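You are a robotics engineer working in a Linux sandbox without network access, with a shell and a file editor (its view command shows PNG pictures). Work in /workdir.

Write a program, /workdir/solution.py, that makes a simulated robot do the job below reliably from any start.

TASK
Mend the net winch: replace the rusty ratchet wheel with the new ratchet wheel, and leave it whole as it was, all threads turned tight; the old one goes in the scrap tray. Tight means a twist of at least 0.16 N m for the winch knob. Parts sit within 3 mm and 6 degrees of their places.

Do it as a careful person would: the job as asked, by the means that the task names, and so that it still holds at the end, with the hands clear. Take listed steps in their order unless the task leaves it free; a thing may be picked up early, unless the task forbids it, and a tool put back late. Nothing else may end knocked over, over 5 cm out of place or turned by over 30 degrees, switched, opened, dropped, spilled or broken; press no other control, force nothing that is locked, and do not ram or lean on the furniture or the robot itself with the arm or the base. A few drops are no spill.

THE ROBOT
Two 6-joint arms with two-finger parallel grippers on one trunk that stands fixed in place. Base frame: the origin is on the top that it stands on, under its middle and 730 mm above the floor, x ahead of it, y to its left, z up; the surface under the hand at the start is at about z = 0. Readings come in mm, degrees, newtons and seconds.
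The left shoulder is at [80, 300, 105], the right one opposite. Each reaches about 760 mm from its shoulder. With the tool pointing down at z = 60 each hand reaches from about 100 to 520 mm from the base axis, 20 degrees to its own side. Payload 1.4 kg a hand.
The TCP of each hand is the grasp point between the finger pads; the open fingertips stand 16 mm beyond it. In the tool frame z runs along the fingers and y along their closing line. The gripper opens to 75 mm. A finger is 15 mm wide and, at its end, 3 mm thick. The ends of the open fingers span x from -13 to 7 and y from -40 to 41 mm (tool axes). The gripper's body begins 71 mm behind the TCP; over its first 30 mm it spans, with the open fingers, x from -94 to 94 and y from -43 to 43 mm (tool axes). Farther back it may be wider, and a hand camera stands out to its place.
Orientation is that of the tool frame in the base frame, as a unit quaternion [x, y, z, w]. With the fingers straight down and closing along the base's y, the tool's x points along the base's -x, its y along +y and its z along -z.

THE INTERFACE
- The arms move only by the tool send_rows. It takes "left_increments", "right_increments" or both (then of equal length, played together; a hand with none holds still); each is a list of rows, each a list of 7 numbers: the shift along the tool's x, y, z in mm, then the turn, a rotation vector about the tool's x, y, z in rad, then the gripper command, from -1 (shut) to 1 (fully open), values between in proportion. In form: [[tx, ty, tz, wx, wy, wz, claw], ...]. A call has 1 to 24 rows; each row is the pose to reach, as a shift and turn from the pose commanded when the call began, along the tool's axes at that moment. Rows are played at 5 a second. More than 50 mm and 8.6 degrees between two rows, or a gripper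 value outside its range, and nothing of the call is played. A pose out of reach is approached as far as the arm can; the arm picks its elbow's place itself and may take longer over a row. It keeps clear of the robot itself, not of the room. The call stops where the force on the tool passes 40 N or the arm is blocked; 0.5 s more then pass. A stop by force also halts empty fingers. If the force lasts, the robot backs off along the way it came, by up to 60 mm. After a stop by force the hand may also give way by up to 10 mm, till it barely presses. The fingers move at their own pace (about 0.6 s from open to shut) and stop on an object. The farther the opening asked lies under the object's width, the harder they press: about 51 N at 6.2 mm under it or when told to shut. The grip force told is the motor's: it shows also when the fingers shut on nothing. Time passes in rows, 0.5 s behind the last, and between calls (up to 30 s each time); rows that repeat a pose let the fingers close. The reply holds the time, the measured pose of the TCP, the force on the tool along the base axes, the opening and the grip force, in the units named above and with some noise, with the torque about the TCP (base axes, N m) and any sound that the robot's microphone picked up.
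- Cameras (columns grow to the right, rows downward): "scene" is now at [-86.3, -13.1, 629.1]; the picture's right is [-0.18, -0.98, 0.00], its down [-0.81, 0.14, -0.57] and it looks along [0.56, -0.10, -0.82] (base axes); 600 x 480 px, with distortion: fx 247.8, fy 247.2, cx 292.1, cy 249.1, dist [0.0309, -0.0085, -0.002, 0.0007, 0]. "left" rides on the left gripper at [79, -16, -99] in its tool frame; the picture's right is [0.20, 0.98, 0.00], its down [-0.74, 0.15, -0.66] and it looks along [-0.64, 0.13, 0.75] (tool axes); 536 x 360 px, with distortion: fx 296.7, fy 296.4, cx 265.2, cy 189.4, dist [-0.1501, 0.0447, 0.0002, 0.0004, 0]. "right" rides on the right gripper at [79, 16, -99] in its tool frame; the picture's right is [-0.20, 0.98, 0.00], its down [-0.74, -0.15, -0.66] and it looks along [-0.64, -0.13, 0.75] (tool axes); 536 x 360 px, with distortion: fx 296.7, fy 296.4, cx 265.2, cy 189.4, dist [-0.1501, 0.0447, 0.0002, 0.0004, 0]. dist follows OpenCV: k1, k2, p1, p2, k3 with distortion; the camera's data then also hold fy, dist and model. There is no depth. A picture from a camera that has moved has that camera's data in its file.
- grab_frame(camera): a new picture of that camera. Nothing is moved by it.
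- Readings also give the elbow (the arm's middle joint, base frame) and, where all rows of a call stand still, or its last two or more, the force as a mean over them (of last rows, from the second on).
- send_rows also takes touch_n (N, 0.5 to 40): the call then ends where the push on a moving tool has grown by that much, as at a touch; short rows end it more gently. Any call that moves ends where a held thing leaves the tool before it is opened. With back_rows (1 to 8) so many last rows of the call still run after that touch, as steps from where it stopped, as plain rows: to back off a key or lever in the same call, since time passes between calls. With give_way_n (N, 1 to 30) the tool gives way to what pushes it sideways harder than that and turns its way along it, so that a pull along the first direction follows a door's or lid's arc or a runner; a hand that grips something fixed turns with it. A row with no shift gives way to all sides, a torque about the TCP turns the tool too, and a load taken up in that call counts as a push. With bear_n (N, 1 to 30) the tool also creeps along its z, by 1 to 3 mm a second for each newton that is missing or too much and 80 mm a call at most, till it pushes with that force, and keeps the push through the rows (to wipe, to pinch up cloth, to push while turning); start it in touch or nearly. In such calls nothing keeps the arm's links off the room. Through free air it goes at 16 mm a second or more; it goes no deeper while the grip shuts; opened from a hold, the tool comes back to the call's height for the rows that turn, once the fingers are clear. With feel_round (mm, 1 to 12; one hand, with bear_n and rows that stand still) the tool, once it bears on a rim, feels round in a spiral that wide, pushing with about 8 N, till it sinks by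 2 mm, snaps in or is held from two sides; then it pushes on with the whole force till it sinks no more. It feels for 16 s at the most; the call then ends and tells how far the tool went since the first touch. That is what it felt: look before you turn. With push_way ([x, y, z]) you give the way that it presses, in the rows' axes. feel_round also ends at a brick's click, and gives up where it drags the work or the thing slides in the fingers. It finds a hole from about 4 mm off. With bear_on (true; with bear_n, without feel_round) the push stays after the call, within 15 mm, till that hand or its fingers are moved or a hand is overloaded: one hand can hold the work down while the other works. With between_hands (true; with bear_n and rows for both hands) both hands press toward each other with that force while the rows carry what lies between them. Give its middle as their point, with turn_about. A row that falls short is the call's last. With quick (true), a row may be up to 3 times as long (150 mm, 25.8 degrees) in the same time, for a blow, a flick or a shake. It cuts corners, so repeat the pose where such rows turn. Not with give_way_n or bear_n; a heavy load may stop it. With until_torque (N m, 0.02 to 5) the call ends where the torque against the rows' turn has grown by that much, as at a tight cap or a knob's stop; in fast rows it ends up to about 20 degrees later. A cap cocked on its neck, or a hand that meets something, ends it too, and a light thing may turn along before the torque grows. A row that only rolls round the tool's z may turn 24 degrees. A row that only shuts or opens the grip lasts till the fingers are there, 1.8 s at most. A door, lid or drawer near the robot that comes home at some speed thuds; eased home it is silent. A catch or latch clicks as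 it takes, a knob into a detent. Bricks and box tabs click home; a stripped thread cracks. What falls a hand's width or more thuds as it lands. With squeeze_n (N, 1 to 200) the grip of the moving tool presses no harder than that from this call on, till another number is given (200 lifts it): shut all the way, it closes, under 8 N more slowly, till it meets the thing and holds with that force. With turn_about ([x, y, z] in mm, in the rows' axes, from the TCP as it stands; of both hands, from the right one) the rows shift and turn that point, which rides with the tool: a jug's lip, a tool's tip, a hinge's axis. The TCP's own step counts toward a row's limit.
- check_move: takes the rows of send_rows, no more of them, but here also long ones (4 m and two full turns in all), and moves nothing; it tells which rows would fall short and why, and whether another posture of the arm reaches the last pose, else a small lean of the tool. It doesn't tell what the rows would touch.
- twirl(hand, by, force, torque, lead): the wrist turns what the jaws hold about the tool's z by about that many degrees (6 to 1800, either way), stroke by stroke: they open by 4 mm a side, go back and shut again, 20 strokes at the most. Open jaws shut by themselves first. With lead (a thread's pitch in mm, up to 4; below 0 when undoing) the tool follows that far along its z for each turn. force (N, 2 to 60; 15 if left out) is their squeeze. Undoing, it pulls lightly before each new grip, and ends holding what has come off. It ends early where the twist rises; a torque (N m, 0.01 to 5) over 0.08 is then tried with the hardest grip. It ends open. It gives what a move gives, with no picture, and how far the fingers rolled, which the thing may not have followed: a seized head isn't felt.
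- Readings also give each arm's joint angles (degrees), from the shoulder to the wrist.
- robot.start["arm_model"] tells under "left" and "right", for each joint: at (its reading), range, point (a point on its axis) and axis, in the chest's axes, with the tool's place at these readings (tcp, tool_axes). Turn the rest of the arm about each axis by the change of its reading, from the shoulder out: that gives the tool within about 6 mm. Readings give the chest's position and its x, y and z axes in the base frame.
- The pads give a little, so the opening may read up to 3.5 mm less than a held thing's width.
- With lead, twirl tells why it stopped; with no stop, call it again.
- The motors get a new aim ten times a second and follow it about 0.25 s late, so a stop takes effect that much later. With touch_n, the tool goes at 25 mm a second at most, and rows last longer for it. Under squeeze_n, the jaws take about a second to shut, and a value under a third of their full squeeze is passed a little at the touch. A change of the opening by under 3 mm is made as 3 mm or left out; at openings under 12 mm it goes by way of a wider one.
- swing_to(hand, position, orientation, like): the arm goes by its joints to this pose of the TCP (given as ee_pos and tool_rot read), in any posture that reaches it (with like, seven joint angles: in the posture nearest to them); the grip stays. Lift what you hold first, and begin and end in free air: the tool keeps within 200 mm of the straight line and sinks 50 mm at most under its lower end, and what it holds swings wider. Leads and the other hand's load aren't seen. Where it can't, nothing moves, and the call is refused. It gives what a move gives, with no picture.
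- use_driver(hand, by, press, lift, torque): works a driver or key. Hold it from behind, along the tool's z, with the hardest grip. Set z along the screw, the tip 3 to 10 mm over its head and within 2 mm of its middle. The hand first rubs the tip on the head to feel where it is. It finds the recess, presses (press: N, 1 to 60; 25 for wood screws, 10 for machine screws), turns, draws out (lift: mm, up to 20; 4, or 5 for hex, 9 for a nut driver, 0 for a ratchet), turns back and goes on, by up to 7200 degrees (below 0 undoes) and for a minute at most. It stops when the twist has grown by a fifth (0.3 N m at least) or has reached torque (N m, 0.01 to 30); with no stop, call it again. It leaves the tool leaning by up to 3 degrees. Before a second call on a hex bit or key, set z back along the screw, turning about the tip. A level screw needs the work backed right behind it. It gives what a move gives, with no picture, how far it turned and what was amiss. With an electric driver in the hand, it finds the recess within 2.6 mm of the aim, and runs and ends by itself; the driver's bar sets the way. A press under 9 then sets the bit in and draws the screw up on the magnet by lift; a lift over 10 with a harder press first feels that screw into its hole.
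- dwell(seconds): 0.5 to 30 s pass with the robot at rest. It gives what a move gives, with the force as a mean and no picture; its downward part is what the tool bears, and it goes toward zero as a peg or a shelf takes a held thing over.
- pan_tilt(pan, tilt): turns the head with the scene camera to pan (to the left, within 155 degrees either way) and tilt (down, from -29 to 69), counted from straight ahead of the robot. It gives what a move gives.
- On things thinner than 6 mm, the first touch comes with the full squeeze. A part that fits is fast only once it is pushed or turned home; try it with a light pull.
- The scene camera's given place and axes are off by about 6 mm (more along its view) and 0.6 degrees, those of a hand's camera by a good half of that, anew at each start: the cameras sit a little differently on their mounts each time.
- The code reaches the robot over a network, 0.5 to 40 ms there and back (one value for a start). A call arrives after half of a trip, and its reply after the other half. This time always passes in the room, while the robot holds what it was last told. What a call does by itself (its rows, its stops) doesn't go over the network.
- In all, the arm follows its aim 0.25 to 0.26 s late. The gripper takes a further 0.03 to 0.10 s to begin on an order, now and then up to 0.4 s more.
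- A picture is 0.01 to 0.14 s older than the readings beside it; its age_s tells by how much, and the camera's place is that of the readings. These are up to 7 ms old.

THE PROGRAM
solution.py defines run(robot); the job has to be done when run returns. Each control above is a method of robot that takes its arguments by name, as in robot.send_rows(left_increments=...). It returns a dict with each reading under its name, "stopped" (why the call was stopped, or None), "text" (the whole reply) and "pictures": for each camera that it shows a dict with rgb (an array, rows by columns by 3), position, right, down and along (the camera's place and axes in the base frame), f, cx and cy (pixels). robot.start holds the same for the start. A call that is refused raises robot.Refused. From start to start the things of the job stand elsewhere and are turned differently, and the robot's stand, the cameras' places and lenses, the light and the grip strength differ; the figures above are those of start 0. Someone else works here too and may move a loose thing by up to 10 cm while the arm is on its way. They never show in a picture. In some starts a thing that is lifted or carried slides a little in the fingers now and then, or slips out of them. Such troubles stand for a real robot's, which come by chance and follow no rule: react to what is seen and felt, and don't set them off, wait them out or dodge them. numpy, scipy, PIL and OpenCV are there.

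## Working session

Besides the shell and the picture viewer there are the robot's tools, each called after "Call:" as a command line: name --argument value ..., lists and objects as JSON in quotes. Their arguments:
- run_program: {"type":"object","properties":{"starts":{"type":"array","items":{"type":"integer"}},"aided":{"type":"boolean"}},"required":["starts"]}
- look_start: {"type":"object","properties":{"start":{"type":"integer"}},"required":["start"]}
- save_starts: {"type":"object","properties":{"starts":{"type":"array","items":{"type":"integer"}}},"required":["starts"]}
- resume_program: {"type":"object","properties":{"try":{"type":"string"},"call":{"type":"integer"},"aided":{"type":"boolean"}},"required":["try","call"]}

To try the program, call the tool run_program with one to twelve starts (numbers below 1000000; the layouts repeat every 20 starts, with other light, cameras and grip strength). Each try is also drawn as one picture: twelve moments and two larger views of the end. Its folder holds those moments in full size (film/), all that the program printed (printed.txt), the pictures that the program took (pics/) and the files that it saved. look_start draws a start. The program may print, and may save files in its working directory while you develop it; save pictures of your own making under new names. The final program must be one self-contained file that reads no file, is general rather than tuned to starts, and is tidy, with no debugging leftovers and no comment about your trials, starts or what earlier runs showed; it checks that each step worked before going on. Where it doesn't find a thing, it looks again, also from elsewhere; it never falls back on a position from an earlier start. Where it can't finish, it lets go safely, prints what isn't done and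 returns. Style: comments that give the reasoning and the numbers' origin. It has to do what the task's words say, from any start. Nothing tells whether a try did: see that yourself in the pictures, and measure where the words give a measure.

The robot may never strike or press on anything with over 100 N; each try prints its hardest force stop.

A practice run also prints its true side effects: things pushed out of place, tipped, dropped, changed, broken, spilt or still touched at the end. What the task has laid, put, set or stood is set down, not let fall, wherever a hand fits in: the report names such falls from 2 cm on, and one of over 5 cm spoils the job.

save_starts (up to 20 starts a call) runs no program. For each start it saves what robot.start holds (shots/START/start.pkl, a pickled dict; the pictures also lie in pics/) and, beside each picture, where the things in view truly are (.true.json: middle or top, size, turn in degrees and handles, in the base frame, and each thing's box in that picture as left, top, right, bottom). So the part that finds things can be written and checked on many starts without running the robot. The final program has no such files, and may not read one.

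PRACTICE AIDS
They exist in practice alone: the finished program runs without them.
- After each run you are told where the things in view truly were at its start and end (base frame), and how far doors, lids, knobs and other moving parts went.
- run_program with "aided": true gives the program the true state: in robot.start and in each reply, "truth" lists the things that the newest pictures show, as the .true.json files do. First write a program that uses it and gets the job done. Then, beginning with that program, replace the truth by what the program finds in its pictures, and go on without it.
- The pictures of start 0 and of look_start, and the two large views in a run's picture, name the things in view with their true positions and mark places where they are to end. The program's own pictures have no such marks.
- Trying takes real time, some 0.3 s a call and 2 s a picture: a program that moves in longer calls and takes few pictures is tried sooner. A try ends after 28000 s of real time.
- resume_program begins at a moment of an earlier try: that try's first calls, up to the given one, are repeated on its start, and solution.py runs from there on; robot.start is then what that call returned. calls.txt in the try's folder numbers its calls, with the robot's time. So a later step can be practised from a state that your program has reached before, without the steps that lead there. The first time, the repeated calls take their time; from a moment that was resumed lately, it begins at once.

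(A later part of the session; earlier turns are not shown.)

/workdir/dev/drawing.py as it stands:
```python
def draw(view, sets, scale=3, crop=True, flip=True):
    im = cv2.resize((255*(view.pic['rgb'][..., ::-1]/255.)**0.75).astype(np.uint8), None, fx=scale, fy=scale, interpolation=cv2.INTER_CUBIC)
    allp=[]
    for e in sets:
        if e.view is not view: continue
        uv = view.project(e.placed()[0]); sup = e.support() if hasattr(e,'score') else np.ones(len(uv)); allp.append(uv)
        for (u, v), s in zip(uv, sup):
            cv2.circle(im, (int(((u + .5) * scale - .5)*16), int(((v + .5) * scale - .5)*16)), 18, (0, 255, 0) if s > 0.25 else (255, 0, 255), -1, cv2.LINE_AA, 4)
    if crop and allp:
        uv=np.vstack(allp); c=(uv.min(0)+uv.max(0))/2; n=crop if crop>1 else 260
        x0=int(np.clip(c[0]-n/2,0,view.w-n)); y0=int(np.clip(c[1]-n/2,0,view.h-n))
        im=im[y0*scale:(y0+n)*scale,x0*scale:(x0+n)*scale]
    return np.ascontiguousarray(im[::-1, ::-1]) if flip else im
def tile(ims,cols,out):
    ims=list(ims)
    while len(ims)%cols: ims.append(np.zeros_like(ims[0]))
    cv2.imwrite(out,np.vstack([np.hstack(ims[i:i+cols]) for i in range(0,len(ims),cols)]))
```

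View /workdir/pics/m.png

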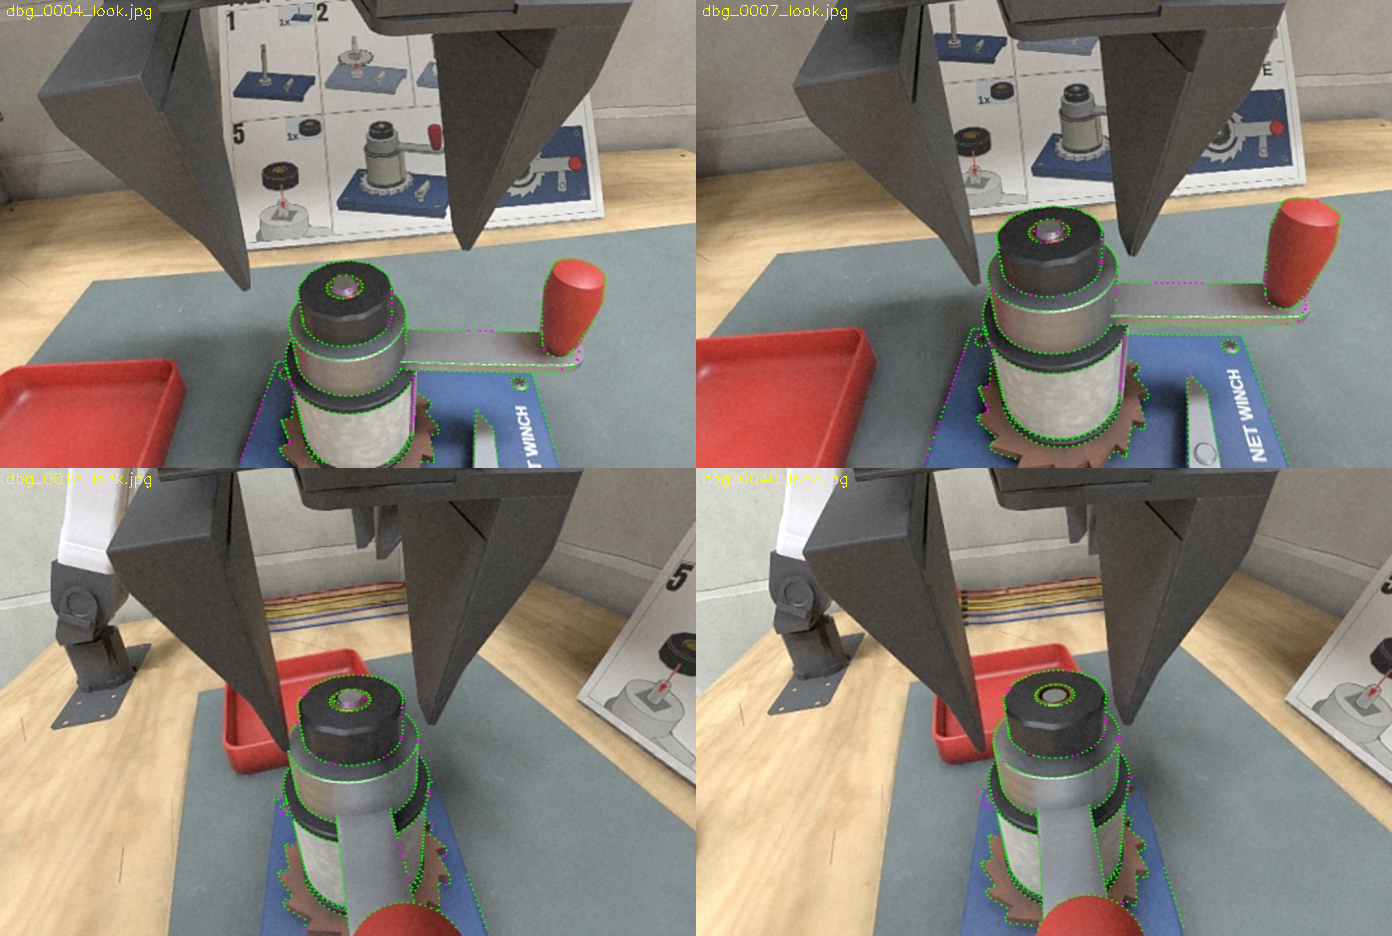

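```bash
cd /workdir && ls -la . src dev runs && cat src/1_head.py src/2_vision.py
```

```text
.:
total 72
drwxr-xr-x  9 agent agent  4096 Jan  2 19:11 .
drwxr-xr-x 22 root  root   4096 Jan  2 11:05 ..
drwxr-xr-x  2 agent agent  4096 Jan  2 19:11 __pycache__
drwxr-xr-x  3 agent agent  4096 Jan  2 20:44 dev
drwxr-xr-x  2 agent agent  4096 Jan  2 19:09 pics
drwxr-xr-x  7 agent agent  4096 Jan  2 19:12 runs
drwxr-xr-x 22 agent agent  4096 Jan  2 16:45 shots
-rw-r--r--  1 agent agent 33210 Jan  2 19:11 solution.py
drwxr-xr-x  2 agent agent  4096 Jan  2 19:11 src
drwxr-xr-x  3 agent agent  4096 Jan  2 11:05 start0

dev:
total 128
drwxr-xr-x 3 agent agent  4096 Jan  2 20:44 .
drwxr-xr-x 9 agent agent  4096 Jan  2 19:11 ..
-rw-r--r-- 1 agent agent  1638 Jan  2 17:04 Df.pkl
-rw-r--r-- 1 agent agent  1618 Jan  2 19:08 Df2.pkl
-rw-r--r-- 1 agent agent  2010 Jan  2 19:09 Dw.pkl
drwxr-xr-x 2 agent agent  4096 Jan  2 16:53 __pycache__
-rw-r--r-- 1 agent agent  3981 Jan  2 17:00 base.py
-rwxr-xr-x 1 agent agent   111 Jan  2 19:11 build.sh
-rw-r--r-- 1 agent agent  1089 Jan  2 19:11 drawing.py
-rw-r--r-- 1 agent agent  1121 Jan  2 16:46 e1.py
-rw-r--r-- 1 agent agent  1095 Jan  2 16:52 e2.py
-rw-r--r-- 1 agent agent  1183 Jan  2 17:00 e3.py
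-rw-r--r-- 1 agent agent  2990 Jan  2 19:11 hooks.py
-rw-r--r-- 1 agent agent  1553 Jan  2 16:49 kin.py
-rw-r--r-- 1 agent agent   614 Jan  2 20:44 m.py
-rw-r--r-- 1 agent agent  3818 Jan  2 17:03 models.py
-rw-r--r-- 1 agent agent   646 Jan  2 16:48 mont.py
-rw-r--r-- 1 agent agent  3170 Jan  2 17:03 shapefit.py
-rw-r--r-- 1 agent agent   841 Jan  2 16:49 t1.py
-rw-r--r-- 1 agent agent  1396 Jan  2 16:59 t2.py
-rw-r--r-- 1 agent agent  1842 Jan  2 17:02 t3.py
-rw-r--r-- 1 agent agent  1259 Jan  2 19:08 t4.py
-rw-r--r-- 1 agent agent  1179 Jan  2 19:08 t5.py
-rw-r--r-- 1 agent agent  1178 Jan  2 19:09 t6.py
-rw-r--r-- 1 agent agent  4316 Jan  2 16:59 views4.pkl
-rw-r--r-- 1 agent agent 16926 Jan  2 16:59 vis.py
-rw-r--r-- 1 agent agent  3098 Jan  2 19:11 x1.py

runs:
total 28
drwxr-xr-x 7 agent agent 4096 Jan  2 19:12 .
drwxr-xr-x 9 agent agent 4096 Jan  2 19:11 ..
drwxr-xr-x 3 agent agent 4096 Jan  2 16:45 002_start1
drwxr-xr-x 4 agent agent 4096 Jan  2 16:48 003_start0
drwxr-xr-x 4 agent agent 4096 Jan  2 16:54 004_start0
drwxr-xr-x 4 agent agent 4096 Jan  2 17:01 005_start0
drwxr-xr-x 4 agent agent 4096 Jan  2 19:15 006_start0

src:
total 44
drwxr-xr-x 2 agent agent  4096 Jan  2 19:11 .
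drwxr-xr-x 9 agent agent  4096 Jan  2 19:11 ..
-rw-r--r-- 1 agent agent   956 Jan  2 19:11 1_head.py
-rw-r--r-- 1 agent agent 15480 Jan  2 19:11 2_vision.py
-rw-r--r-- 1 agent agent  2099 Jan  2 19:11 3_shapes.py
-rw-r--r-- 1 agent agent  8587 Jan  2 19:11 4_arm.py
"""Mend the net winch: swap the rusty ratchet wheel for the new one."""
import cv2
import numpy as np
from scipy.spatial import ConvexHull
from scipy.spatial.transform import Rotation

UP = np.array([0.0, 0.0, 1.0])


class Trouble(Exception):
    """A step did not work; the text says which."""


def unit(v):
    return v / np.maximum(np.linalg.norm(v, axis=-1, keepdims=True), 1e-9)


def rotvec(w):
    return Rotation.from_rotvec(w).as_matrix()


def logrot(R):
    return Rotation.from_matrix(R).as_rotvec()


def rz(degrees):
    return rotvec(np.radians(degrees) * UP)


def heading(v):
    return np.degrees(np.arctan2(v[1], v[0]))


def wrap(degrees, period=360.0):
    return (degrees + period / 2) % period - period / 2


def lean_of(R):
    """Degrees by which a part's axis is off the vertical."""
    return np.degrees(np.arccos(np.clip(R[2, 2], -1, 1)))


def grid(*axes):
    return np.array(np.meshgrid(*axes)).reshape(len(axes), -1).T


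COLOURS = dict(blue=(58, 82, 135), board=(112, 124, 122), rust=(112, 74, 58), black=(45, 45, 45), strap=(165, 163, 150),
               red=(185, 45, 38), finger=(56, 54, 52), screw=(95, 95, 95), steel=None, brass=(120, 100, 50), bright=(150, 150, 152))

class Pose:
    def __init__(self, p=(0, 0, 0), R=np.eye(3), parent=None):
        self.p, self.R, self.parent = np.array(p, float), np.array(R, float), parent
    def world(self):
        if self.parent is None:
            return self.p, self.R
        p, R = self.parent.world()
        return p + R @ self.p, R @ self.R
    def chain(self):
        return [self] + (self.parent.chain() if self.parent else [])

class Round:
    def __init__(self, r, z0, z1, colour, at=(0, 0), r1=None, weight=1.0, rims=(1, 1), hole=False):
        self.r0, self.r1, self.z0, self.z1 = r, r if r1 is None else r1, z0, z1
        self.colour, self.at, self.weight, self.rims, self.hole = colour, np.array([*at, 0.0]), weight, rims, hole
        self.centre = self.at + [0, 0, (z0 + z1) / 2]
        self.size = np.hypot(max(self.r0, self.r1), (z1 - z0) / 2)
    def hit(self, o, d):
        o = o - self.at
        k = (self.r1 - self.r0) / (self.z1 - self.z0)
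        ro = self.r0 + k * (o[2] - self.z0)
        a = d[:, 0] ** 2 + d[:, 1] ** 2 - (k * d[:, 2]) ** 2
        b = d[:, :2] @ o[:2] - ro * k * d[:, 2]
        disc = b * b - a * (o[:2] @ o[:2] - ro * ro)
        t = (-b - np.sqrt(np.maximum(disc, 0))) / np.where(np.abs(a) < 1e-9, 1e-9, a)
        z = o[2] + t * d[:, 2]
        best = np.where((disc > 0) & (t > 0) & (z >= self.z0) & (z <= self.z1), t, np.inf)
        for z, r in ((self.z0, self.r0), (self.z1, self.r1)):
            t = (z - o[2]) / np.where(np.abs(d[:, 2]) < 1e-9, 1e-9, d[:, 2])
            inside = (t > 0) & (np.linalg.norm(o[:2] + t[:, None] * d[:, :2], axis=1) <= r)
            best = np.where(inside, np.minimum(t, best), best)
        return best
    def edges(self, eye, step):
        out = []
        for z, r, use in ((self.z0, self.r0, self.rims[0]), (self.z1, self.r1, self.rims[1])):
            if use:
                a = np.linspace(0, 2 * np.pi, max(12, int(2 * np.pi * r / step)), endpoint=False)
                n = np.c_[np.cos(a), np.sin(a), 0 * a]
                out.append((self.at + r * n + [0, 0, z], np.c_[-n[:, 1], n[:, 0], 0 * a], n))
        if self.z1 - self.z0 > 2.5:
            e = eye - self.at
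            k = (self.r1 - self.r0) / (self.z1 - self.z0)
            c = (self.r0 + k * (e[2] - self.z0)) / max(np.hypot(e[0], e[1]), 1e-6)
            if abs(c) < 1:
                m = max(1, int((self.z1 - self.z0) / step))
                z = (np.arange(m) + 0.5) / m * (self.z1 - self.z0)
                for a in np.arctan2(e[1], e[0]) + np.array([-1, 1]) * np.arccos(c):
                    n = np.tile([np.cos(a), np.sin(a), 0], (m, 1))
                    out.append((self.at + (self.r0 + k * z)[:, None] * n + np.outer(z + self.z0, [0, 0, 1]), unit(k * n + [0, 0, 1]), n))
        return out

def along(a, b, step):
    m = max(1, int(np.linalg.norm(b - a) / step))
    return a + np.outer((np.arange(m) + 0.5) / m, b - a), np.tile(unit(b - a), (m, 1))

class Prism:
    def __init__(self, corners, z0, z1, colour, weight=1.0, fillet=0.0, rims=(1, 1)):
        self.a = np.array(corners, float)
        self.e = np.roll(self.a, -1, 0) - self.a
        self.n = unit(np.c_[self.e[:, 1], -self.e[:, 0], 0 * self.e[:, 0]])
        self.z0, self.z1, self.colour, self.weight, self.fillet, self.rims = z0, z1, colour, weight, fillet, rims
        self.centre = np.r_[self.a.mean(0), (z0 + z1) / 2]
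        self.size = np.hypot(np.linalg.norm(self.a - self.centre[:2], axis=1).max(), (z1 - z0) / 2)
    def hit(self, o, d):
        rel = self.a - o[:2]
        den = np.outer(d[:, 0], self.e[:, 1]) - np.outer(d[:, 1], self.e[:, 0])
        den[np.abs(den) < 1e-9] = 1e-9
        t = (rel[:, 0] * self.e[:, 1] - rel[:, 1] * self.e[:, 0]) / den
        u = (np.outer(d[:, 1], rel[:, 0]) - np.outer(d[:, 0], rel[:, 1])) / den
        crosses = (u >= 0) & (u < 1)
        z = o[2] + t * d[:, 2:]
        best = np.where(crosses & (t > 0) & (z >= self.z0) & (z <= self.z1), t, np.inf).min(1)
        for z in (self.z0, self.z1):
            tz = (z - o[2]) / np.where(np.abs(d[:, 2]) < 1e-9, 1e-9, d[:, 2])
            inside = (tz > 0) & ((crosses & (t > tz[:, None])).sum(1) % 2 == 1)
            best = np.where(inside, np.minimum(tz, best), best)
        return best
    def edges(self, eye, step):
        out = []
        for i, (a, e, n) in enumerate(zip(self.a, self.e, self.n)):
            facing = (eye[:2] - a) @ n[:2] > 0
            for z, up, use in ((self.z0, -1, self.rims[0]), (self.z1, 1, self.rims[1])):
                outline = facing != ((eye[2] - z) * up > 0)
                if not use or not (outline or facing and not self.fillet):
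                    continue
                P, T = along(np.r_[a, z], np.r_[a + e, z], step)
                if self.fillet:
                    m = unit(np.cross(T, P - eye))
                    m *= np.sign(m @ (n + [0, 0, up]))[:, None]
                    P = P + self.fillet * (m - n - [0, 0, up])
                out.append((P, T, np.tile(n, (len(P), 1))))
            if self.z1 - self.z0 > 4 and not self.fillet:
                P, T = along(np.r_[a, self.z0], np.r_[a, self.z1], step)
                out.append((P, T, np.tile(unit(n + self.n[i - 1]), (len(P), 1))))
        return out

class Hull:
    def __init__(self, corners, colour, weight=1.0):
        self.v = np.array(corners, float)
        self.hull = ConvexHull(self.v)
        self.colour, self.weight = colour, weight
        self.centre = self.v.mean(0)
        self.size = np.linalg.norm(self.v - self.centre, axis=1).max()
    def hit(self, o, d):
        eq = self.hull.equations
        den = d @ eq[:, :3].T
        t = -(eq[:, :3] @ o + eq[:, 3]) / np.where(np.abs(den) < 1e-9, 1e-9, den)
        near, far = np.where(den < 0, t, -np.inf).max(1), np.where(den >= 0, t, np.inf).min(1)
        return np.where((near < far) & (near > 0), near, np.inf)
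    def edges(self, eye, step):
        eq, out = self.hull.equations, []
        seen = eq[:, :3] @ eye + eq[:, 3] > 0
        for i in np.flatnonzero(seen):
            for k, j in enumerate(self.hull.neighbors[i]):
                if not seen[j]:
                    a, b = self.v[np.delete(self.hull.simplices[i], k)]
                    P, T = along(a, b, step)
                    out.append((P, T, np.tile(unit(eq[i, :3] + eq[j, :3]), (len(P), 1))))
        return out

class Body:
    def __init__(self, solids, pose, name=''):
        self.solids, self.pose, self.name = solids, pose, name

def cast(bodies, eye, d):
    """Distance along each ray to the first solid, and that solid's number."""
    best, which, k = np.full(len(d), np.inf), np.full(len(d), -1), 0
    for body in bodies:
        p, R = body.pose.world()
        o, dl = (eye - p) @ R, d @ R
        for s in body.solids:
            c = s.centre - o
            near = np.flatnonzero(c @ c - np.maximum(dl @ c, 0) ** 2 <= s.size ** 2)
            if len(near):
                t = s.hit(o, dl[near])
                closer = t < best[near]
                best[near[closer]], which[near[closer]] = t[closer], k
            k += 1
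    return best, which

class View:
    def __init__(self, pic, pose):
        self.pic, self.pose, self.f = pic, pose, pic['f']
        self.rgb = cv2.GaussianBlur(pic['rgb'].astype(np.float32), (0, 0), 0.6)
        self.h, self.w = self.rgb.shape[:2]
    def project(self, X):
        p, R = self.pose.world()
        c = (X - p) @ R
        z = np.maximum(c[..., 2], 1e-3)
        x, y = np.clip(c[..., 0] / z, -2, 2), np.clip(c[..., 1] / z, -2, 2)
        k1, k2, p1, p2, k3 = self.pic['dist']
        r2 = x * x + y * y
        g = 1 + r2 * (k1 + r2 * (k2 + r2 * k3))
        return np.stack([self.pic['cx'] + self.f * (x * g + 2 * p1 * x * y + p2 * (r2 + 2 * x * x)),
                         self.pic['cy'] + self.pic['fy'] * (y * g + p1 * (r2 + 2 * y * y) + 2 * p2 * x * y)], -1)
    def rays(self, uv):
        K = np.array([[self.f, 0, self.pic['cx']], [0, self.pic['fy'], self.pic['cy']], [0, 0, 1]])
        xy = cv2.undistortPointsIter(np.array(uv, float).reshape(-1, 1, 2), K, np.array(self.pic['dist'], float), None, None,
                                     (cv2.TERM_CRITERIA_COUNT, 12, 0))[:, 0]
        return unit(np.c_[xy, np.ones(len(xy))]) @ self.pose.world()[1].T
    def inside(self, uv, margin=3):
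        return (uv[..., 0] >= margin) & (uv[..., 0] < self.w - margin) & (uv[..., 1] >= margin) & (uv[..., 1] < self.h - margin)
    def sample(self, uv):
        flat = uv.reshape(len(uv), -1, 2).astype(np.float32)
        return cv2.remap(self.rgb, flat, None, cv2.INTER_LINEAR, borderMode=cv2.BORDER_REPLICATE).reshape(*uv.shape[:-1], 3)

def tone(logstep):
    """Colour step with its brightness part halved, since shadows change that."""
    return logstep - 0.6 * logstep.mean(-1, keepdims=True)

class Edges:
    """The points of a body's edges that a view can see."""
    def __init__(self, view, body, scene, px=4.0):
        self.view, self.body = view, body
        eye = view.pose.world()[0]
        p, R = body.pose.world()
        local = (eye - p) @ R
        solids = [s for b in scene for s in b.solids]
        first = sum(len(b.solids) for b in scene[:scene.index(body)])
        parts = [(*e, np.full(len(e[0]), first + k)) for k, s in enumerate(body.solids) if s.weight
                 for e in s.edges(local, px * np.linalg.norm(local - s.centre) / view.f)]
        P, T, N, own = (np.concatenate(x) for x in zip(*parts))
        X = P @ R.T + p
        keep = view.inside(view.project(X))
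        P, T, N, own, X = P[keep], T[keep], N[keep], own[keep], X[keep]
        dist = np.linalg.norm(X - eye, axis=1)
        across = np.cross(T @ R.T, unit(X - eye))
        M = unit(across) * (dist / view.f)[:, None]
        t, which = cast(scene, eye, unit(np.vstack([X + 0.3 * N @ R.T, X + 1.5 * M, X - 1.5 * M]) - eye))
        t, (_, plus, minus) = t.reshape(3, -1), which.reshape(3, -1)
        keep = (t[0] > dist - 1.2) & ((plus == own) | (minus == own)) & (np.linalg.norm(across, axis=1) > 0.25)
        logs = np.array([np.log(np.array(COLOURS[s.colour] or (np.nan,) * 3) + 10.0) for s in solids] + [[np.nan] * 3])
        step = tone(logs[plus] - logs[minus])
        size = np.linalg.norm(step, axis=1)
        steel = np.array([s.colour in ('steel', 'bright') for s in solids])[own]
        keep &= ~(size < 0.1) | steel
        self.known = (size >= 0.1)[keep]
        self.step = np.nan_to_num(unit(step))[keep]
        self.weight = (np.array([s.weight for s in solids])[own] * np.where(size < 0.1, 0.5, 1))[keep]
        self.P, self.T, self.M, self.own = P[keep], T[keep], (M @ R)[keep], own[keep] - first
    def placed(self):
        p, R = self.body.pose.world()
        return self.P @ R.T + p, self.M @ R.T, self.T @ R.T
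    def strength(self, step, colour):
        """How well colour steps (per pixel, across the edge) match the expected ones: 0 to 1."""
        g = tone(step / (colour + 10))
        size = np.linalg.norm(g, axis=-1) + 1e-6
        shape = (-1,) + (1,) * (g.ndim - 2)
        match = np.maximum((g * self.step.reshape(*shape, 3)).sum(-1), 0) / size
        return size ** 2 / (size ** 2 + 0.035 ** 2) * np.where(self.known.reshape(shape), match ** 2, 0.6)
    def measure(self, reach):
        """Look across every edge point for the three likeliest colour steps."""
        X, M, T = self.placed()
        uv = self.view.project(X)
        du = self.view.project(X + M) - uv
        dt = unit(self.view.project(X + 0.1 * T) - uv)
        s = np.arange(-reach - 1.5, reach + 1.6, 0.5)
        at = uv[:, None] + s[:, None] * du[:, None]
        prof = sum(self.view.sample(at + k * dt[:, None]) for k in (-1.3, 0, 1.3)) / 3
        step = (prof[:, 4:] + prof[:, 3:-1] - prof[:, 1:-3] - prof[:, :-4]) / 3
        score = self.strength(step, prof[:, 2:-2]) * self.view.inside(at[:, 2:-2], 1)
        size = np.linalg.norm(step, axis=-1)
        a, b, c = size[:, :-2], size[:, 1:-1], size[:, 2:]
        score = score[:, 1:-1] * ((b > a) & (b >= c))
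        where = s[3:-3] + 0.25 * (a - c) / np.minimum(a - 2 * b + c, -1e-6)
        top = np.argsort(-score, axis=1)[:, :3]
        self.score = np.take_along_axis(score, top, 1)
        self.where = np.where(self.score > 0, np.take_along_axis(where, top, 1), 0)
        p, R = self.view.pose.world()
        self.X0, self.M0 = (X - p) @ R, M @ R / (M * M).sum(1, keepdims=True)
    def offsets(self):
        """Pixels by which each found step lies beyond the model's edge, as the poses now stand."""
        p, R = self.view.pose.world()
        X = self.placed()[0]
        c = (X - p) @ R
        depth = np.linalg.norm(c, axis=1) / np.linalg.norm(self.X0, axis=1)
        return self.where - (((c - self.X0) * self.M0).sum(1) / depth)[:, None], X, self.M0 @ R.T / depth[:, None]
    def support(self, width=1.0):
        r = self.offsets()[0]
        return (self.score * np.exp(-0.5 * (r / width) ** 2)).max(1)

def fit(targets, scene, free, reaches=(9, 5, 3), px=4.0):
    """Move the free poses until the edges of the targets [(view, body)] lie on the pictures' colour steps.
    free: {pose: (mm, degrees)} with the expected size of each pose's error, single numbers or per axis."""
    poses = list(free)
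    start = [(q.p.copy(), q.R.copy()) for q in poses]
    prior = np.concatenate([np.r_[np.ones(3) / free[q][0], np.ones(3) / np.radians(free[q][1])] for q in poses])
    for reach in reaches:
        sets = [Edges(v, b, scene, px) for v, b in targets]
        sets = [e for e in sets if len(e.P)]
        for e in sets:
            e.measure(reach)
        for width in np.geomspace(reach / 2, max(reach / 4.5, 0.7), 6):
            off = np.concatenate([np.r_[p - q.p, logrot(R @ q.R.T)] for q, (p, R) in zip(poses, start)])
            H, g = np.diag(prior ** 2), prior ** 2 * off
            for e in sets:
                r, X, M = e.offsets()
                w = e.score * np.exp(-0.5 * (r / width) ** 2)
                w = w / (w.sum(1, keepdims=True) + 0.25) * e.weight[:, None] / (2.0 * width) ** 2
                J = np.zeros((len(X), 6 * len(poses)))
                for sign, chain in ((1, e.body.pose.chain()), (-1, e.view.pose.chain())):
                    for q in chain:
                        if q in free:
                            axes, k = q.parent.world()[1] if q.parent else np.eye(3), 6 * poses.index(q)
                            J[:, k:k + 6] += sign * np.c_[M @ axes, np.cross(X - q.world()[0], M) @ axes]
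                H += J.T @ (J * w.sum(1)[:, None])
                g += J.T @ (w * r).sum(1)
            for q, d in zip(poses, np.linalg.solve(H, g).reshape(-1, 6)):
                q.p, q.R = q.p + d[:3], rotvec(d[3:]) @ q.R
    return sets, np.linalg.inv(H)

def search(view, body, scene, moves, px=6.0):
    """Score of the body's edges after each of the world moves (shift, turn about the body's origin)."""
    e = Edges(view, body, scene, px)
    if len(e.P) < 8:
        return np.zeros(len(moves))
    X, M, _ = e.placed()
    at = X[:, None] + moves
    a, b = view.project(at - 1.5 * M[:, None]), view.project(at + 1.5 * M[:, None])
    ca, cb = view.sample(a), view.sample(b)
    return e.weight @ (e.strength((cb - ca) / 3, (ca + cb) / 2) * view.inside(a)) / e.weight.sum()
```

```bash
cd /workdir && cat src/3_shapes.py src/4_arm.py
```

```text
BOARD_Z = 11.0
SHAFT_TOP = 131.0
TIP = np.array([0.5, 0.0, 16.0])


def rect(x0, x1, y0, y1):
    return [(x0, y0), (x1, y0), (x1, y1), (x0, y1)]


def plate_shape():
    return [Prism(rect(-60, 100, -50, 50), 21, 26.4, 'blue', fillet=1.5, rims=(0, 1)),
            *[Prism(rect(-58, 98, y - 6, y + 6), BOARD_Z, 21, 'blue', weight=0) for y in (-42, 42)],
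            *[Round(4.7, 26.4, 27.3, 'screw', (x, y), rims=(0, 1)) for x in (-50, 90) for y in (-40, 40)],
            Prism([(52.5, -35.4), (65.5, -36.4), (66.7, 1.4), (59.5, 12.8)], 40.5, 40.8, 'bright', weight=0.5, rims=(0, 1)),
            Round(5.0, 26.4, SHAFT_TOP, 'steel')]


def wheel_shape(colour):
    teeth = [r * rz(22.5 * k + 1.0)[:2, 0] for k in range(16) for r in (34.5, 40.0)]
    return [Prism(teeth, 0, 6, colour), Prism(rect(-12, 12, -12, 12), 6, 21, colour)]


def drum_shape():
    return [Round(27.5, 0, 6, 'black'), Round(26.85, 6, 49.7, 'strap', rims=(1, 0)), Round(27.5, 49.7, 54.4, 'black')]


def crank_shape():
    end = [(83.5, 0) + 9 * rz(a)[:2, 0] for a in range(-90, 91, 30)]
    return [Round(22.9, 0, 20, 'steel'), Prism([(20, -9), *end, (20, 9)], 0, 4.6, 'steel'),
            Round(5.5, 4.6, 29.4, 'red', (83.5, 0), 10.6, rims=(1, 0)), Round(10.6, 29.4, 41.4, 'red', (83.5, 0), 9.05, rims=(0, 1))]


def knob_shape():
    return [Round(17.45, 0, 13, 'black'), Round(6.8, 13, 13.2, 'brass', rims=(0, 1))]


FINGERS = (((16.0, 7.0, -5.0, -0.6, 2.9), (-8.6, 7.1, -25.9, 0.9, 7.0), (-52.3, 7.4, -62.9, 3.5, 25.4), (-61, 7.4, -70.3, 4.0, 25.8)),
           ((16.8, 5.9, -6.5, 0.1, 3.4), (-5.7, 5.6, -24.6, 0.4, 7.0), (-46.9, 4.9, -57.9, 1.0, 24.0), (-61, 4.7, -69.2, 1.2, 24.7)))


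def hand_shape(opening, mirror):
    solids = [Prism(rect(-50, 12, -95, 95), -85, -61, 'finger', weight=0)]
    for sections, way in zip(FINGERS, (mirror, -mirror)):
        rings = [[(x, way * (opening / 2 + y), z) for x in (near, far) for y in (inner, outer)] for z, near, far, inner, outer in sections]
        solids += [Hull(rings[0] + rings[1], 'finger'), Hull(rings[1] + rings[2] + rings[3], 'finger')]
    return solids


JOINTS = [0, 1, 3, 4, 5, 6]
FRICTION = np.array([0.35, 0.65, 0.7, 0.75, 0.5, 0.55])
STIFFNESS = np.array([80.0, 80, 80, 10, 10, 10]) * 1000


def pointing(yaw, tilt):
    """Tool axes with the fingers tilted outward along a heading and closing level."""
    return rz(yaw) @ rotvec([0, np.radians(180 - tilt), 0])


class Kinematics:
    def __init__(self, start, side):
        model, chest, axes = start['arm_model'][side], np.array(start['chest position']), np.array(start['chest axes'])
        self.at, self.limits = np.array(model['at'])[JOINTS], np.array(model['range'])[JOINTS]
        self.points, self.axes = chest + np.array(model['point'])[JOINTS] @ axes, unit(np.array(model['axis'])[JOINTS] @ axes)
        self.tcp = chest + np.array(model['tcp']) @ axes
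        self.R = Rotation.from_matrix((np.array(model['tool_axes']) @ axes).T).as_matrix()

    def forward(self, q):
        """Tool position, tool axes and the Jacobian (per radian)."""
        R, t, points, axes = np.eye(3), np.zeros(3), [], []
        for point, axis, turn in zip(self.points, self.axes, rotvec(self.axes * np.radians(q - self.at)[:, None])):
            points.append(R @ point + t)
            axes.append(R @ axis)
            t, R = t + R @ (point - turn @ point), R @ turn
        p = R @ self.tcp + t
        return p, R @ self.R, np.vstack([np.cross(axes, p - np.array(points)).T, np.transpose(axes)])

    def inverse(self, p, R, q):
        scale = np.array([1, 1, 1, 200, 200, 200])
        for _ in range(30):
            p1, R1, J = self.forward(q)
            error, J = scale * np.r_[p - p1, logrot(R @ R1.T)], scale[:, None] * J
            if np.linalg.norm(error) < 0.02:
                return q
            step = np.linalg.solve(J.T @ J + 4 * np.eye(6), J.T @ error)
            q = q + np.degrees(step * min(1, 0.4 / np.abs(step).max()))
        return None

    def margin(self, q):
        return -np.inf if q is None else min((q - self.limits[:, 0]).min(), (self.limits[:, 1] - q).min())


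class Hand:
    def __init__(self, robot, side):
        self.robot, self.side, self.mirror = robot, side, 1 if side == 'right' else -1
        self.kin = Kinematics(robot.start, side)
        self.offset = np.zeros(6)
        self.sag, self.drag, self.way = np.zeros(6), FRICTION.copy(), np.zeros(6)
        self.claw, self.load = 1.0, None
        self.tool = Pose()
        self.read(robot.start)
        self.aim = self.q.copy()
        pic = robot.start['pictures'][side]
        axes = Rotation.from_matrix(np.c_[pic['right'], pic['down'], pic['along']]).as_matrix()
        self.camera = Pose((pic['position'] - self.tool.p) @ self.tool.R, self.tool.R.T @ axes, self.tool)

    def read(self, reply):
        self.reply = reply
        p, R = np.array(reply[self.side + '_ee_pos']), Rotation.from_quat(reply[self.side + '_tool_rot']).as_matrix()
        q = np.array(reply[self.side + '_joint angles'])[JOINTS]
        exact = self.kin.inverse(p, R, q)
        self.q = q if exact is None else exact
        self.opening, self.squeeze = reply[self.side + '_opening'], reply[self.side + '_grip_force']
        self.tool.p, self.tool.R, self.J = self.kin.forward(self.q + self.offset)
        self.body = Body(hand_shape(self.opening, self.mirror), self.tool)

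    def adopt(self):
        """Take over the tool pose that a picture has shown."""
        q = self.kin.inverse(self.tool.p, self.tool.R, self.q + self.offset)
        if q is not None:
            self.offset = q - self.q

    def bearing(self, p):
        return heading(p - self.kin.points[0])

    def tip(self):
        return self.tool.p + self.tool.R @ TIP

    def solve(self, tip, R, near=None, margin=1.5):
        """Joint readings that truly put the fingertips there, or None."""
        q = self.kin.inverse(tip - R @ TIP, R, (self.q if near is None else near) + self.offset)
        return None if q is None or self.kin.margin(q - self.offset) < margin else q - self.offset

    def line(self, *stops, pace=25.0):
        """Joint path on straight lines through the stops (fingertip place, tool axes)."""
        path, (p0, R0) = [self.q], (self.tip(), self.tool.R)
        for p1, R1 in stops:
            w = logrot(R0.T @ R1)
            n = int(max(np.linalg.norm(p1 - p0) / pace, np.degrees(np.linalg.norm(w)) / min(6.0, pace / 2))) + 1
            for k in np.arange(1, n + 1) / n:
                path.append(self.solve(p0 + k * (p1 - p0), R0 @ rotvec(k * w), path[-1], margin=0))
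                if path[-1] is None:
                    raise Trouble(f'the {self.side} hand cannot reach {np.round(p1)}')
            p0, R0 = p1, R1
        return path[1:]

    def send(self, aims, claws=None, **options):
        """Play joint aims as rows; False if the robot stopped them."""
        claws = [self.claw] * len(aims) if claws is None else claws
        for first in range(0, len(aims), 24):
            p0, R0, _ = self.kin.forward(self.aim)
            rows = []
            for aim, claw in zip(aims[first:first + 24], claws[first:]):
                self.aim, self.claw = np.clip(aim, self.kin.limits[:, 0] + 0.3, self.kin.limits[:, 1] - 0.3), claw
                p, R, _ = self.kin.forward(self.aim)
                rows.append(np.r_[(p - p0) @ R0, logrot(R0.T @ R), claw].tolist())
            reply = self.robot.send_rows(**{self.side + '_increments': rows}, **options)
            self.read(reply)
            if reply['stopped'] or any('out of reach' in key for key in reply):
                self.aim, self.way = self.q.copy(), np.zeros(6)
                return False
        return True

    def lead(self, path, force=(0, 0, 0)):
        """Aims that run ahead of the path by each joint's friction, and press with the given force."""
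        aims, turned = [], self.q.copy()
        for q in path:
            moved = np.abs(q - turned) > 0.1
            self.way, turned = np.where(moved, np.sign(q - turned), self.way), np.where(moved, q, turned)
            aims.append(q + self.sag + self.way * self.drag + np.degrees(self.J[:3].T @ force / STIFFNESS))
        return aims

    def follow(self, path, free=True, force=(0, 0, 0), **options):
        before = self.q
        aims = self.lead(path, force)
        done = self.send(aims + aims[-1:], **options)
        if done and free:
            miss = np.clip(path[-1] - self.q, -1.5, 1.5) * (np.abs(self.q - before) > 0.4)
            self.sag += 0.35 * miss
            self.drag = np.clip(self.drag + 0.15 * self.way * miss, 0.5 * FRICTION, 2 * FRICTION)
        return done

    def move(self, *stops, pace=25.0, **options):
        return self.follow(self.line(*stops, pace=pace), **options)

    def settle(self, tip, R, within=1.0, tries=6):
        """Creep until the fingertips are within so many mm sideways."""
        for attempt in range(tries):
            p, R1, J = self.kin.forward(self.q + self.offset)
            error = np.r_[tip - self.tip(), logrot(R @ R1.T)]
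            if np.linalg.norm(error[:2]) < within and abs(error[2]) < 2 * within and np.degrees(np.linalg.norm(error[3:])) < 1.2 * within:
                return True
            J[:3] += np.cross(J[3:].T, R1 @ TIP).T
            scale = np.array([1, 1, 0.5, 45, 45, 45]) / within
            J, error = np.radians(J) * scale[:, None], error * scale
            # Of all choices of joints to move, take the one that ends best, each joint's jerk counted.
            best = None
            for choice in range(1, 64):
                use = np.array([choice >> k & 1 for k in range(6)], bool)
                step = np.zeros(6)
                step[use] = np.linalg.lstsq(J[:, use], error, rcond=None)[0]
                cost = np.sum((error - J @ step) ** 2) + np.sum((0.15 * J[:, use]) ** 2)
                if best is None or cost < best[0]:
                    best = cost, step
            step = best[1]
            way = np.sign(step)
            fresh = self.q + step + self.sag + way * self.drag
            further = np.where(way == self.way, self.aim + 0.7 * step, fresh)
            aim = np.where(way == 0, self.aim, way * np.maximum(way * fresh, way * further))
            self.way = np.where(way == 0, self.way, way)
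            n = int(np.abs(aim - self.aim).max() / 2) + 1
            self.send(list(np.linspace(self.aim, aim, n + 1)[1:]) + [aim])
        return False

    def set_opening(self, mm, **options):
        self.send([self.aim] * 2, [float(np.clip(mm / 37.5 - 1, -1, 1))] * 2, **options)

    def picture(self):
        return View(self.robot.grab_frame(camera=self.side)['pictures'][self.side], self.camera)
```

```bash
cd /workdir && cat dev/hooks.py dev/build.sh dev/x1.py dev/m.py
```

```text
# ---------------- development hooks ----------------
import pickle, time, os, sys, traceback, copy
np.set_printoptions(suppress=True, linewidth=220, precision=2)
exec(open('/workdir/dev/drawing.py').read())
class Spy:
    def __init__(s, robot):
        s._r, s.start, s.Refused, s.log, s.n, s.truth = robot, robot.start, robot.Refused, [], 0, robot.start.get('truth')
        s.clock=0
    def __getattr__(s, name):
        if name.startswith('__'): raise AttributeError(name)
        def call(**kw):
            r = getattr(s._r, name)(**kw); s.n += 1
            s.clock=r.get('clock',s.clock)
            if r.get('truth'): s.truth = r['truth']
            s.log.append((s.n, name, kw, {k: v for k, v in r.items() if k not in ('text', 'pictures')}))
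            if r.get('stopped'): print('   [%d] STOP' % s.n, r['stopped'])
            for k, v in r.items():
                if name != 'check_move' and k not in BASEKEYS and 'mean force' not in k and 'allow a turn' not in k: print('   [%d] NOTE' % s.n, k, ':', v)
            return r
        return call
BASEKEYS = set('stopped text taken truth pictures clock'.split()) | {s + k for s in ('left_', 'right_') for k in ('ee_pos', 'tool_rot', 'force', 'wrist_torque', 'opening', 'grip_force', 'joint angles', 'elbow')} | {'chest position', 'chest axes', 'head pan, tilt'}
def tr(name):
    for t in SPY.truth or []:
        if t['name'] == name: return t
def trs(*names):
    return ' '.join('%s:%s/%s/%s' % (n.split()[-1 if n[0] in 'ws' else 0], t['centre'], t['yaw'], t['tilt']) for n in names for t in [tr(n)] if t)
def show(h, tag='', tip=None, R=None):
    e = '' if tip is None else ' err %s rot %s' % (h.tip() - tip, np.degrees(logrot(h.tool.R @ R.T)))
    print('[%d %.0fs] %s %s tip %s%s aim-q %s F %s T %s open %.1f/%.0f' % (SPY.n, SPY.clock, tag, h.side, h.tip(), e, h.aim - h.q, h.reply[h.side + '_force'], h.reply[h.side + '_wrist_torque'], h.opening, h.squeeze))
def snap(tag, view, sets, **kw):
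    cv2.imwrite('dbg_%04d_%s.jpg' % (SPY.n, tag), draw(view, sets, 2, crop=False, flip=view.w < 590, **kw))
def checkpoint(job, tag):
    with open('ck_%s.pkl' % tag, 'wb') as f:
        p = pickle.Pickler(f); p.persistent_id = lambda o: 'robot' if isinstance(o, Spy) else ('cls:' + o.__name__ if isinstance(o, type) and o.__name__ in globals() and globals()[o.__name__] is o and o.__module__ == Hand.__module__ else None)
        p.dump((SPY.n, job))
    print('CHECKPOINT', tag, 'call', SPY.n)
def restore(path):
    with open(path, 'rb') as f:
        u = pickle.Unpickler(f); u.persistent_load = lambda i: SPY if i == 'robot' else globals()[i[4:]]
        SPY.n, job = u.load()
    return job
def run(robot):
    global SPY
    SPY = Spy(robot); t0 = time.time()
    try:
        main(SPY)
    except Exception:
        traceback.print_exc(file=sys.stdout)
    finally:
        pickle.dump(SPY.log, open('log.pkl', 'wb')); print('real time %.0f s, cpu %.0f s, calls %d' % (time.time() - t0, time.process_time(), SPY.n))
#!/bin/bash
cd /workdir; cat src/[1-9]_*.py dev/hooks.py "$@" > solution.py; python3 -m py_compile solution.py
class Job: pass
def setup(robot):
    J=Job(); J.hands={s:Hand(robot,s) for s in ('left','right')}
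    t=tr('winch knob'); pl=tr('winch plate'); b=tr('winch repair board')
    W=Pose([*t['centre'][:2],0],rz(pl['yaw'])); J.W=W
    J.plate=Body(plate_shape(),W); J.board=Body([Prism(rect(-330,330,-150,150),0,11,'board',weight=0)],Pose([*b['centre'][:2],0],rz(b['yaw'])))
    J.parts={n:Body(s,Pose(W.p+z*UP,W.R)) for n,s,z in (('rusty',wheel_shape('rust'),35),('drum',drum_shape(),41),('crank',crank_shape(),95.3),('knob',knob_shape(),116))}
    for h in J.hands.values():
        v=View(robot.start['pictures'][h.side],h.camera); ax=np.arange(-12,12.1,1.); mv=grid(ax,ax,1.4*ax)
        sc=search(v,h.body,[h.body],mv@h.camera.world()[1].T,px=10); p0=h.camera.p.copy(); h.camera.p=h.camera.p-h.camera.R@mv[sc.argmax()]
        sets,_=fit([(v,h.body)],[h.body],{h.camera:(5,0.2)},reaches=(6,4,3)); print(h.side,'cam',h.camera.p-p0,sets[0].support().mean())
    return J
def look(J,h,names,wide=False,tag='look',extra={}):
    v=h.picture(); scene=[J.plate,J.board,*J.parts.values(),h.body]; tg=[J.plate]+[J.parts[n] for n in names]
    p0,R0=h.tool.p.copy(),h.tool.R.copy()
    if wide:
        c,Rc=h.camera.world(); ax=np.arange(-50,51,1.5); mv=grid(ax,ax)@Rc[:,:2].T
        s=sum(search(v,b,scene,mv) for b in tg); to=J.W.p+70*UP-c
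        Q=rotvec(np.cross(unit(to+mv[s.argmax()]),unit(to))); h.tool.p,h.tool.R=c+Q@(h.tool.p-c),Q@h.tool.R
    sets,C=fit([(v,b) for b in tg],scene,{h.tool:(20,5) if wide else (3,0.7),**extra},reaches=(14,9,5,3) if wide else (8,5,3))
    h.adopt(); snap(tag,v,sets)
    print('[%d] %s %s dp %s dR %s support %s'%(SPY.n,tag,h.side,h.tool.p-p0,np.degrees(logrot(h.tool.R@R0.T)),np.array([e.support().mean() for e in sets])))
def main(robot):
    J=setup(robot); h=J.hands['right']; W=J.W; y=h.bearing(W.p)
    ALL=['rusty','drum','crank','knob']
    h.move((h.tip()+[-60,0,70],pointing(0,20)),(W.p-90*rz(y)[:,0]+175*UP,pointing(y,15))); show(h)
    look(J,h,ALL,wide=True)
    tilt=18
    tip,R=W.p+150*UP,pointing(y-40,tilt+4)
    h.move((tip,R)); show(h,'over',tip,R); look(J,h,ALL)
    h.set_opening(52)
    z=119.5
    tip,R=W.p+z*UP,pointing(y-40,tilt)
    h.move((tip,R),pace=8); show(h,'down',tip,R); look(J,h,ALL)
    for i in range(4):
        ok=h.settle(tip,R,tries=1); show(h,'settle %s'%ok,tip,R)
        if ok: break
    checkpoint(J,'knob')
    for k in range(6):
        h.set_opening(0,squeeze_n=30); show(h,'grip',tip,R)
        for a,b in (((-40,-37),(-37,-34),(-34,-30),(-30,0),(0,40)) if k==0 else ((-40,40),)):
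            stops=[(tip,pointing(y+t,tilt)) for t in np.linspace(a,b,int((b-a)/5.9)+2)[1:]]
            h.move(*stops,free=False); show(h,'turn',*stops[-1])
        h.set_opening(48); look(J,h,ALL,extra={J.parts['knob'].pose:((.1,.1,3),.1),J.parts['crank'].pose:(.1,(.1,.1,10))})
        print(trs('winch knob','winch crank'),J.parts['knob'].pose.p)
        tip=W.p+(z+J.parts['knob'].pose.p[2]-116)*UP
        h.move(*[(tip,pointing(y+t,tilt)) for t in np.linspace(40,-40,15)[1:]]); show(h,'back',tip,R)
    checkpoint(J,'knob2')
import sys,cv2,numpy as np
# m.py cols scale files...
cols,scale=int(sys.argv[1]),float(sys.argv[2]); ims=[]
for f in sys.argv[3:]:
    im=cv2.imread(f)
    if f.endswith(('left.png','right.png')): im=im[::-1,::-1].copy()
    im=cv2.resize(im,(int(536*scale),int(360*scale)),interpolation=cv2.INTER_AREA if im.shape[1]>536*scale else cv2.INTER_CUBIC)
    cv2.putText(im,f.split('/')[-1],(5,15),cv2.FONT_HERSHEY_SIMPLEX,0.5,(0,255,255),1); ims.append(im)
while len(ims)%cols: ims.append(np.zeros_like(ims[0]))
cv2.imwrite('/workdir/pics/m.png',np.vstack([np.hstack(ims[i:i+cols]) for i in range(0,len(ims),cols)]))
```

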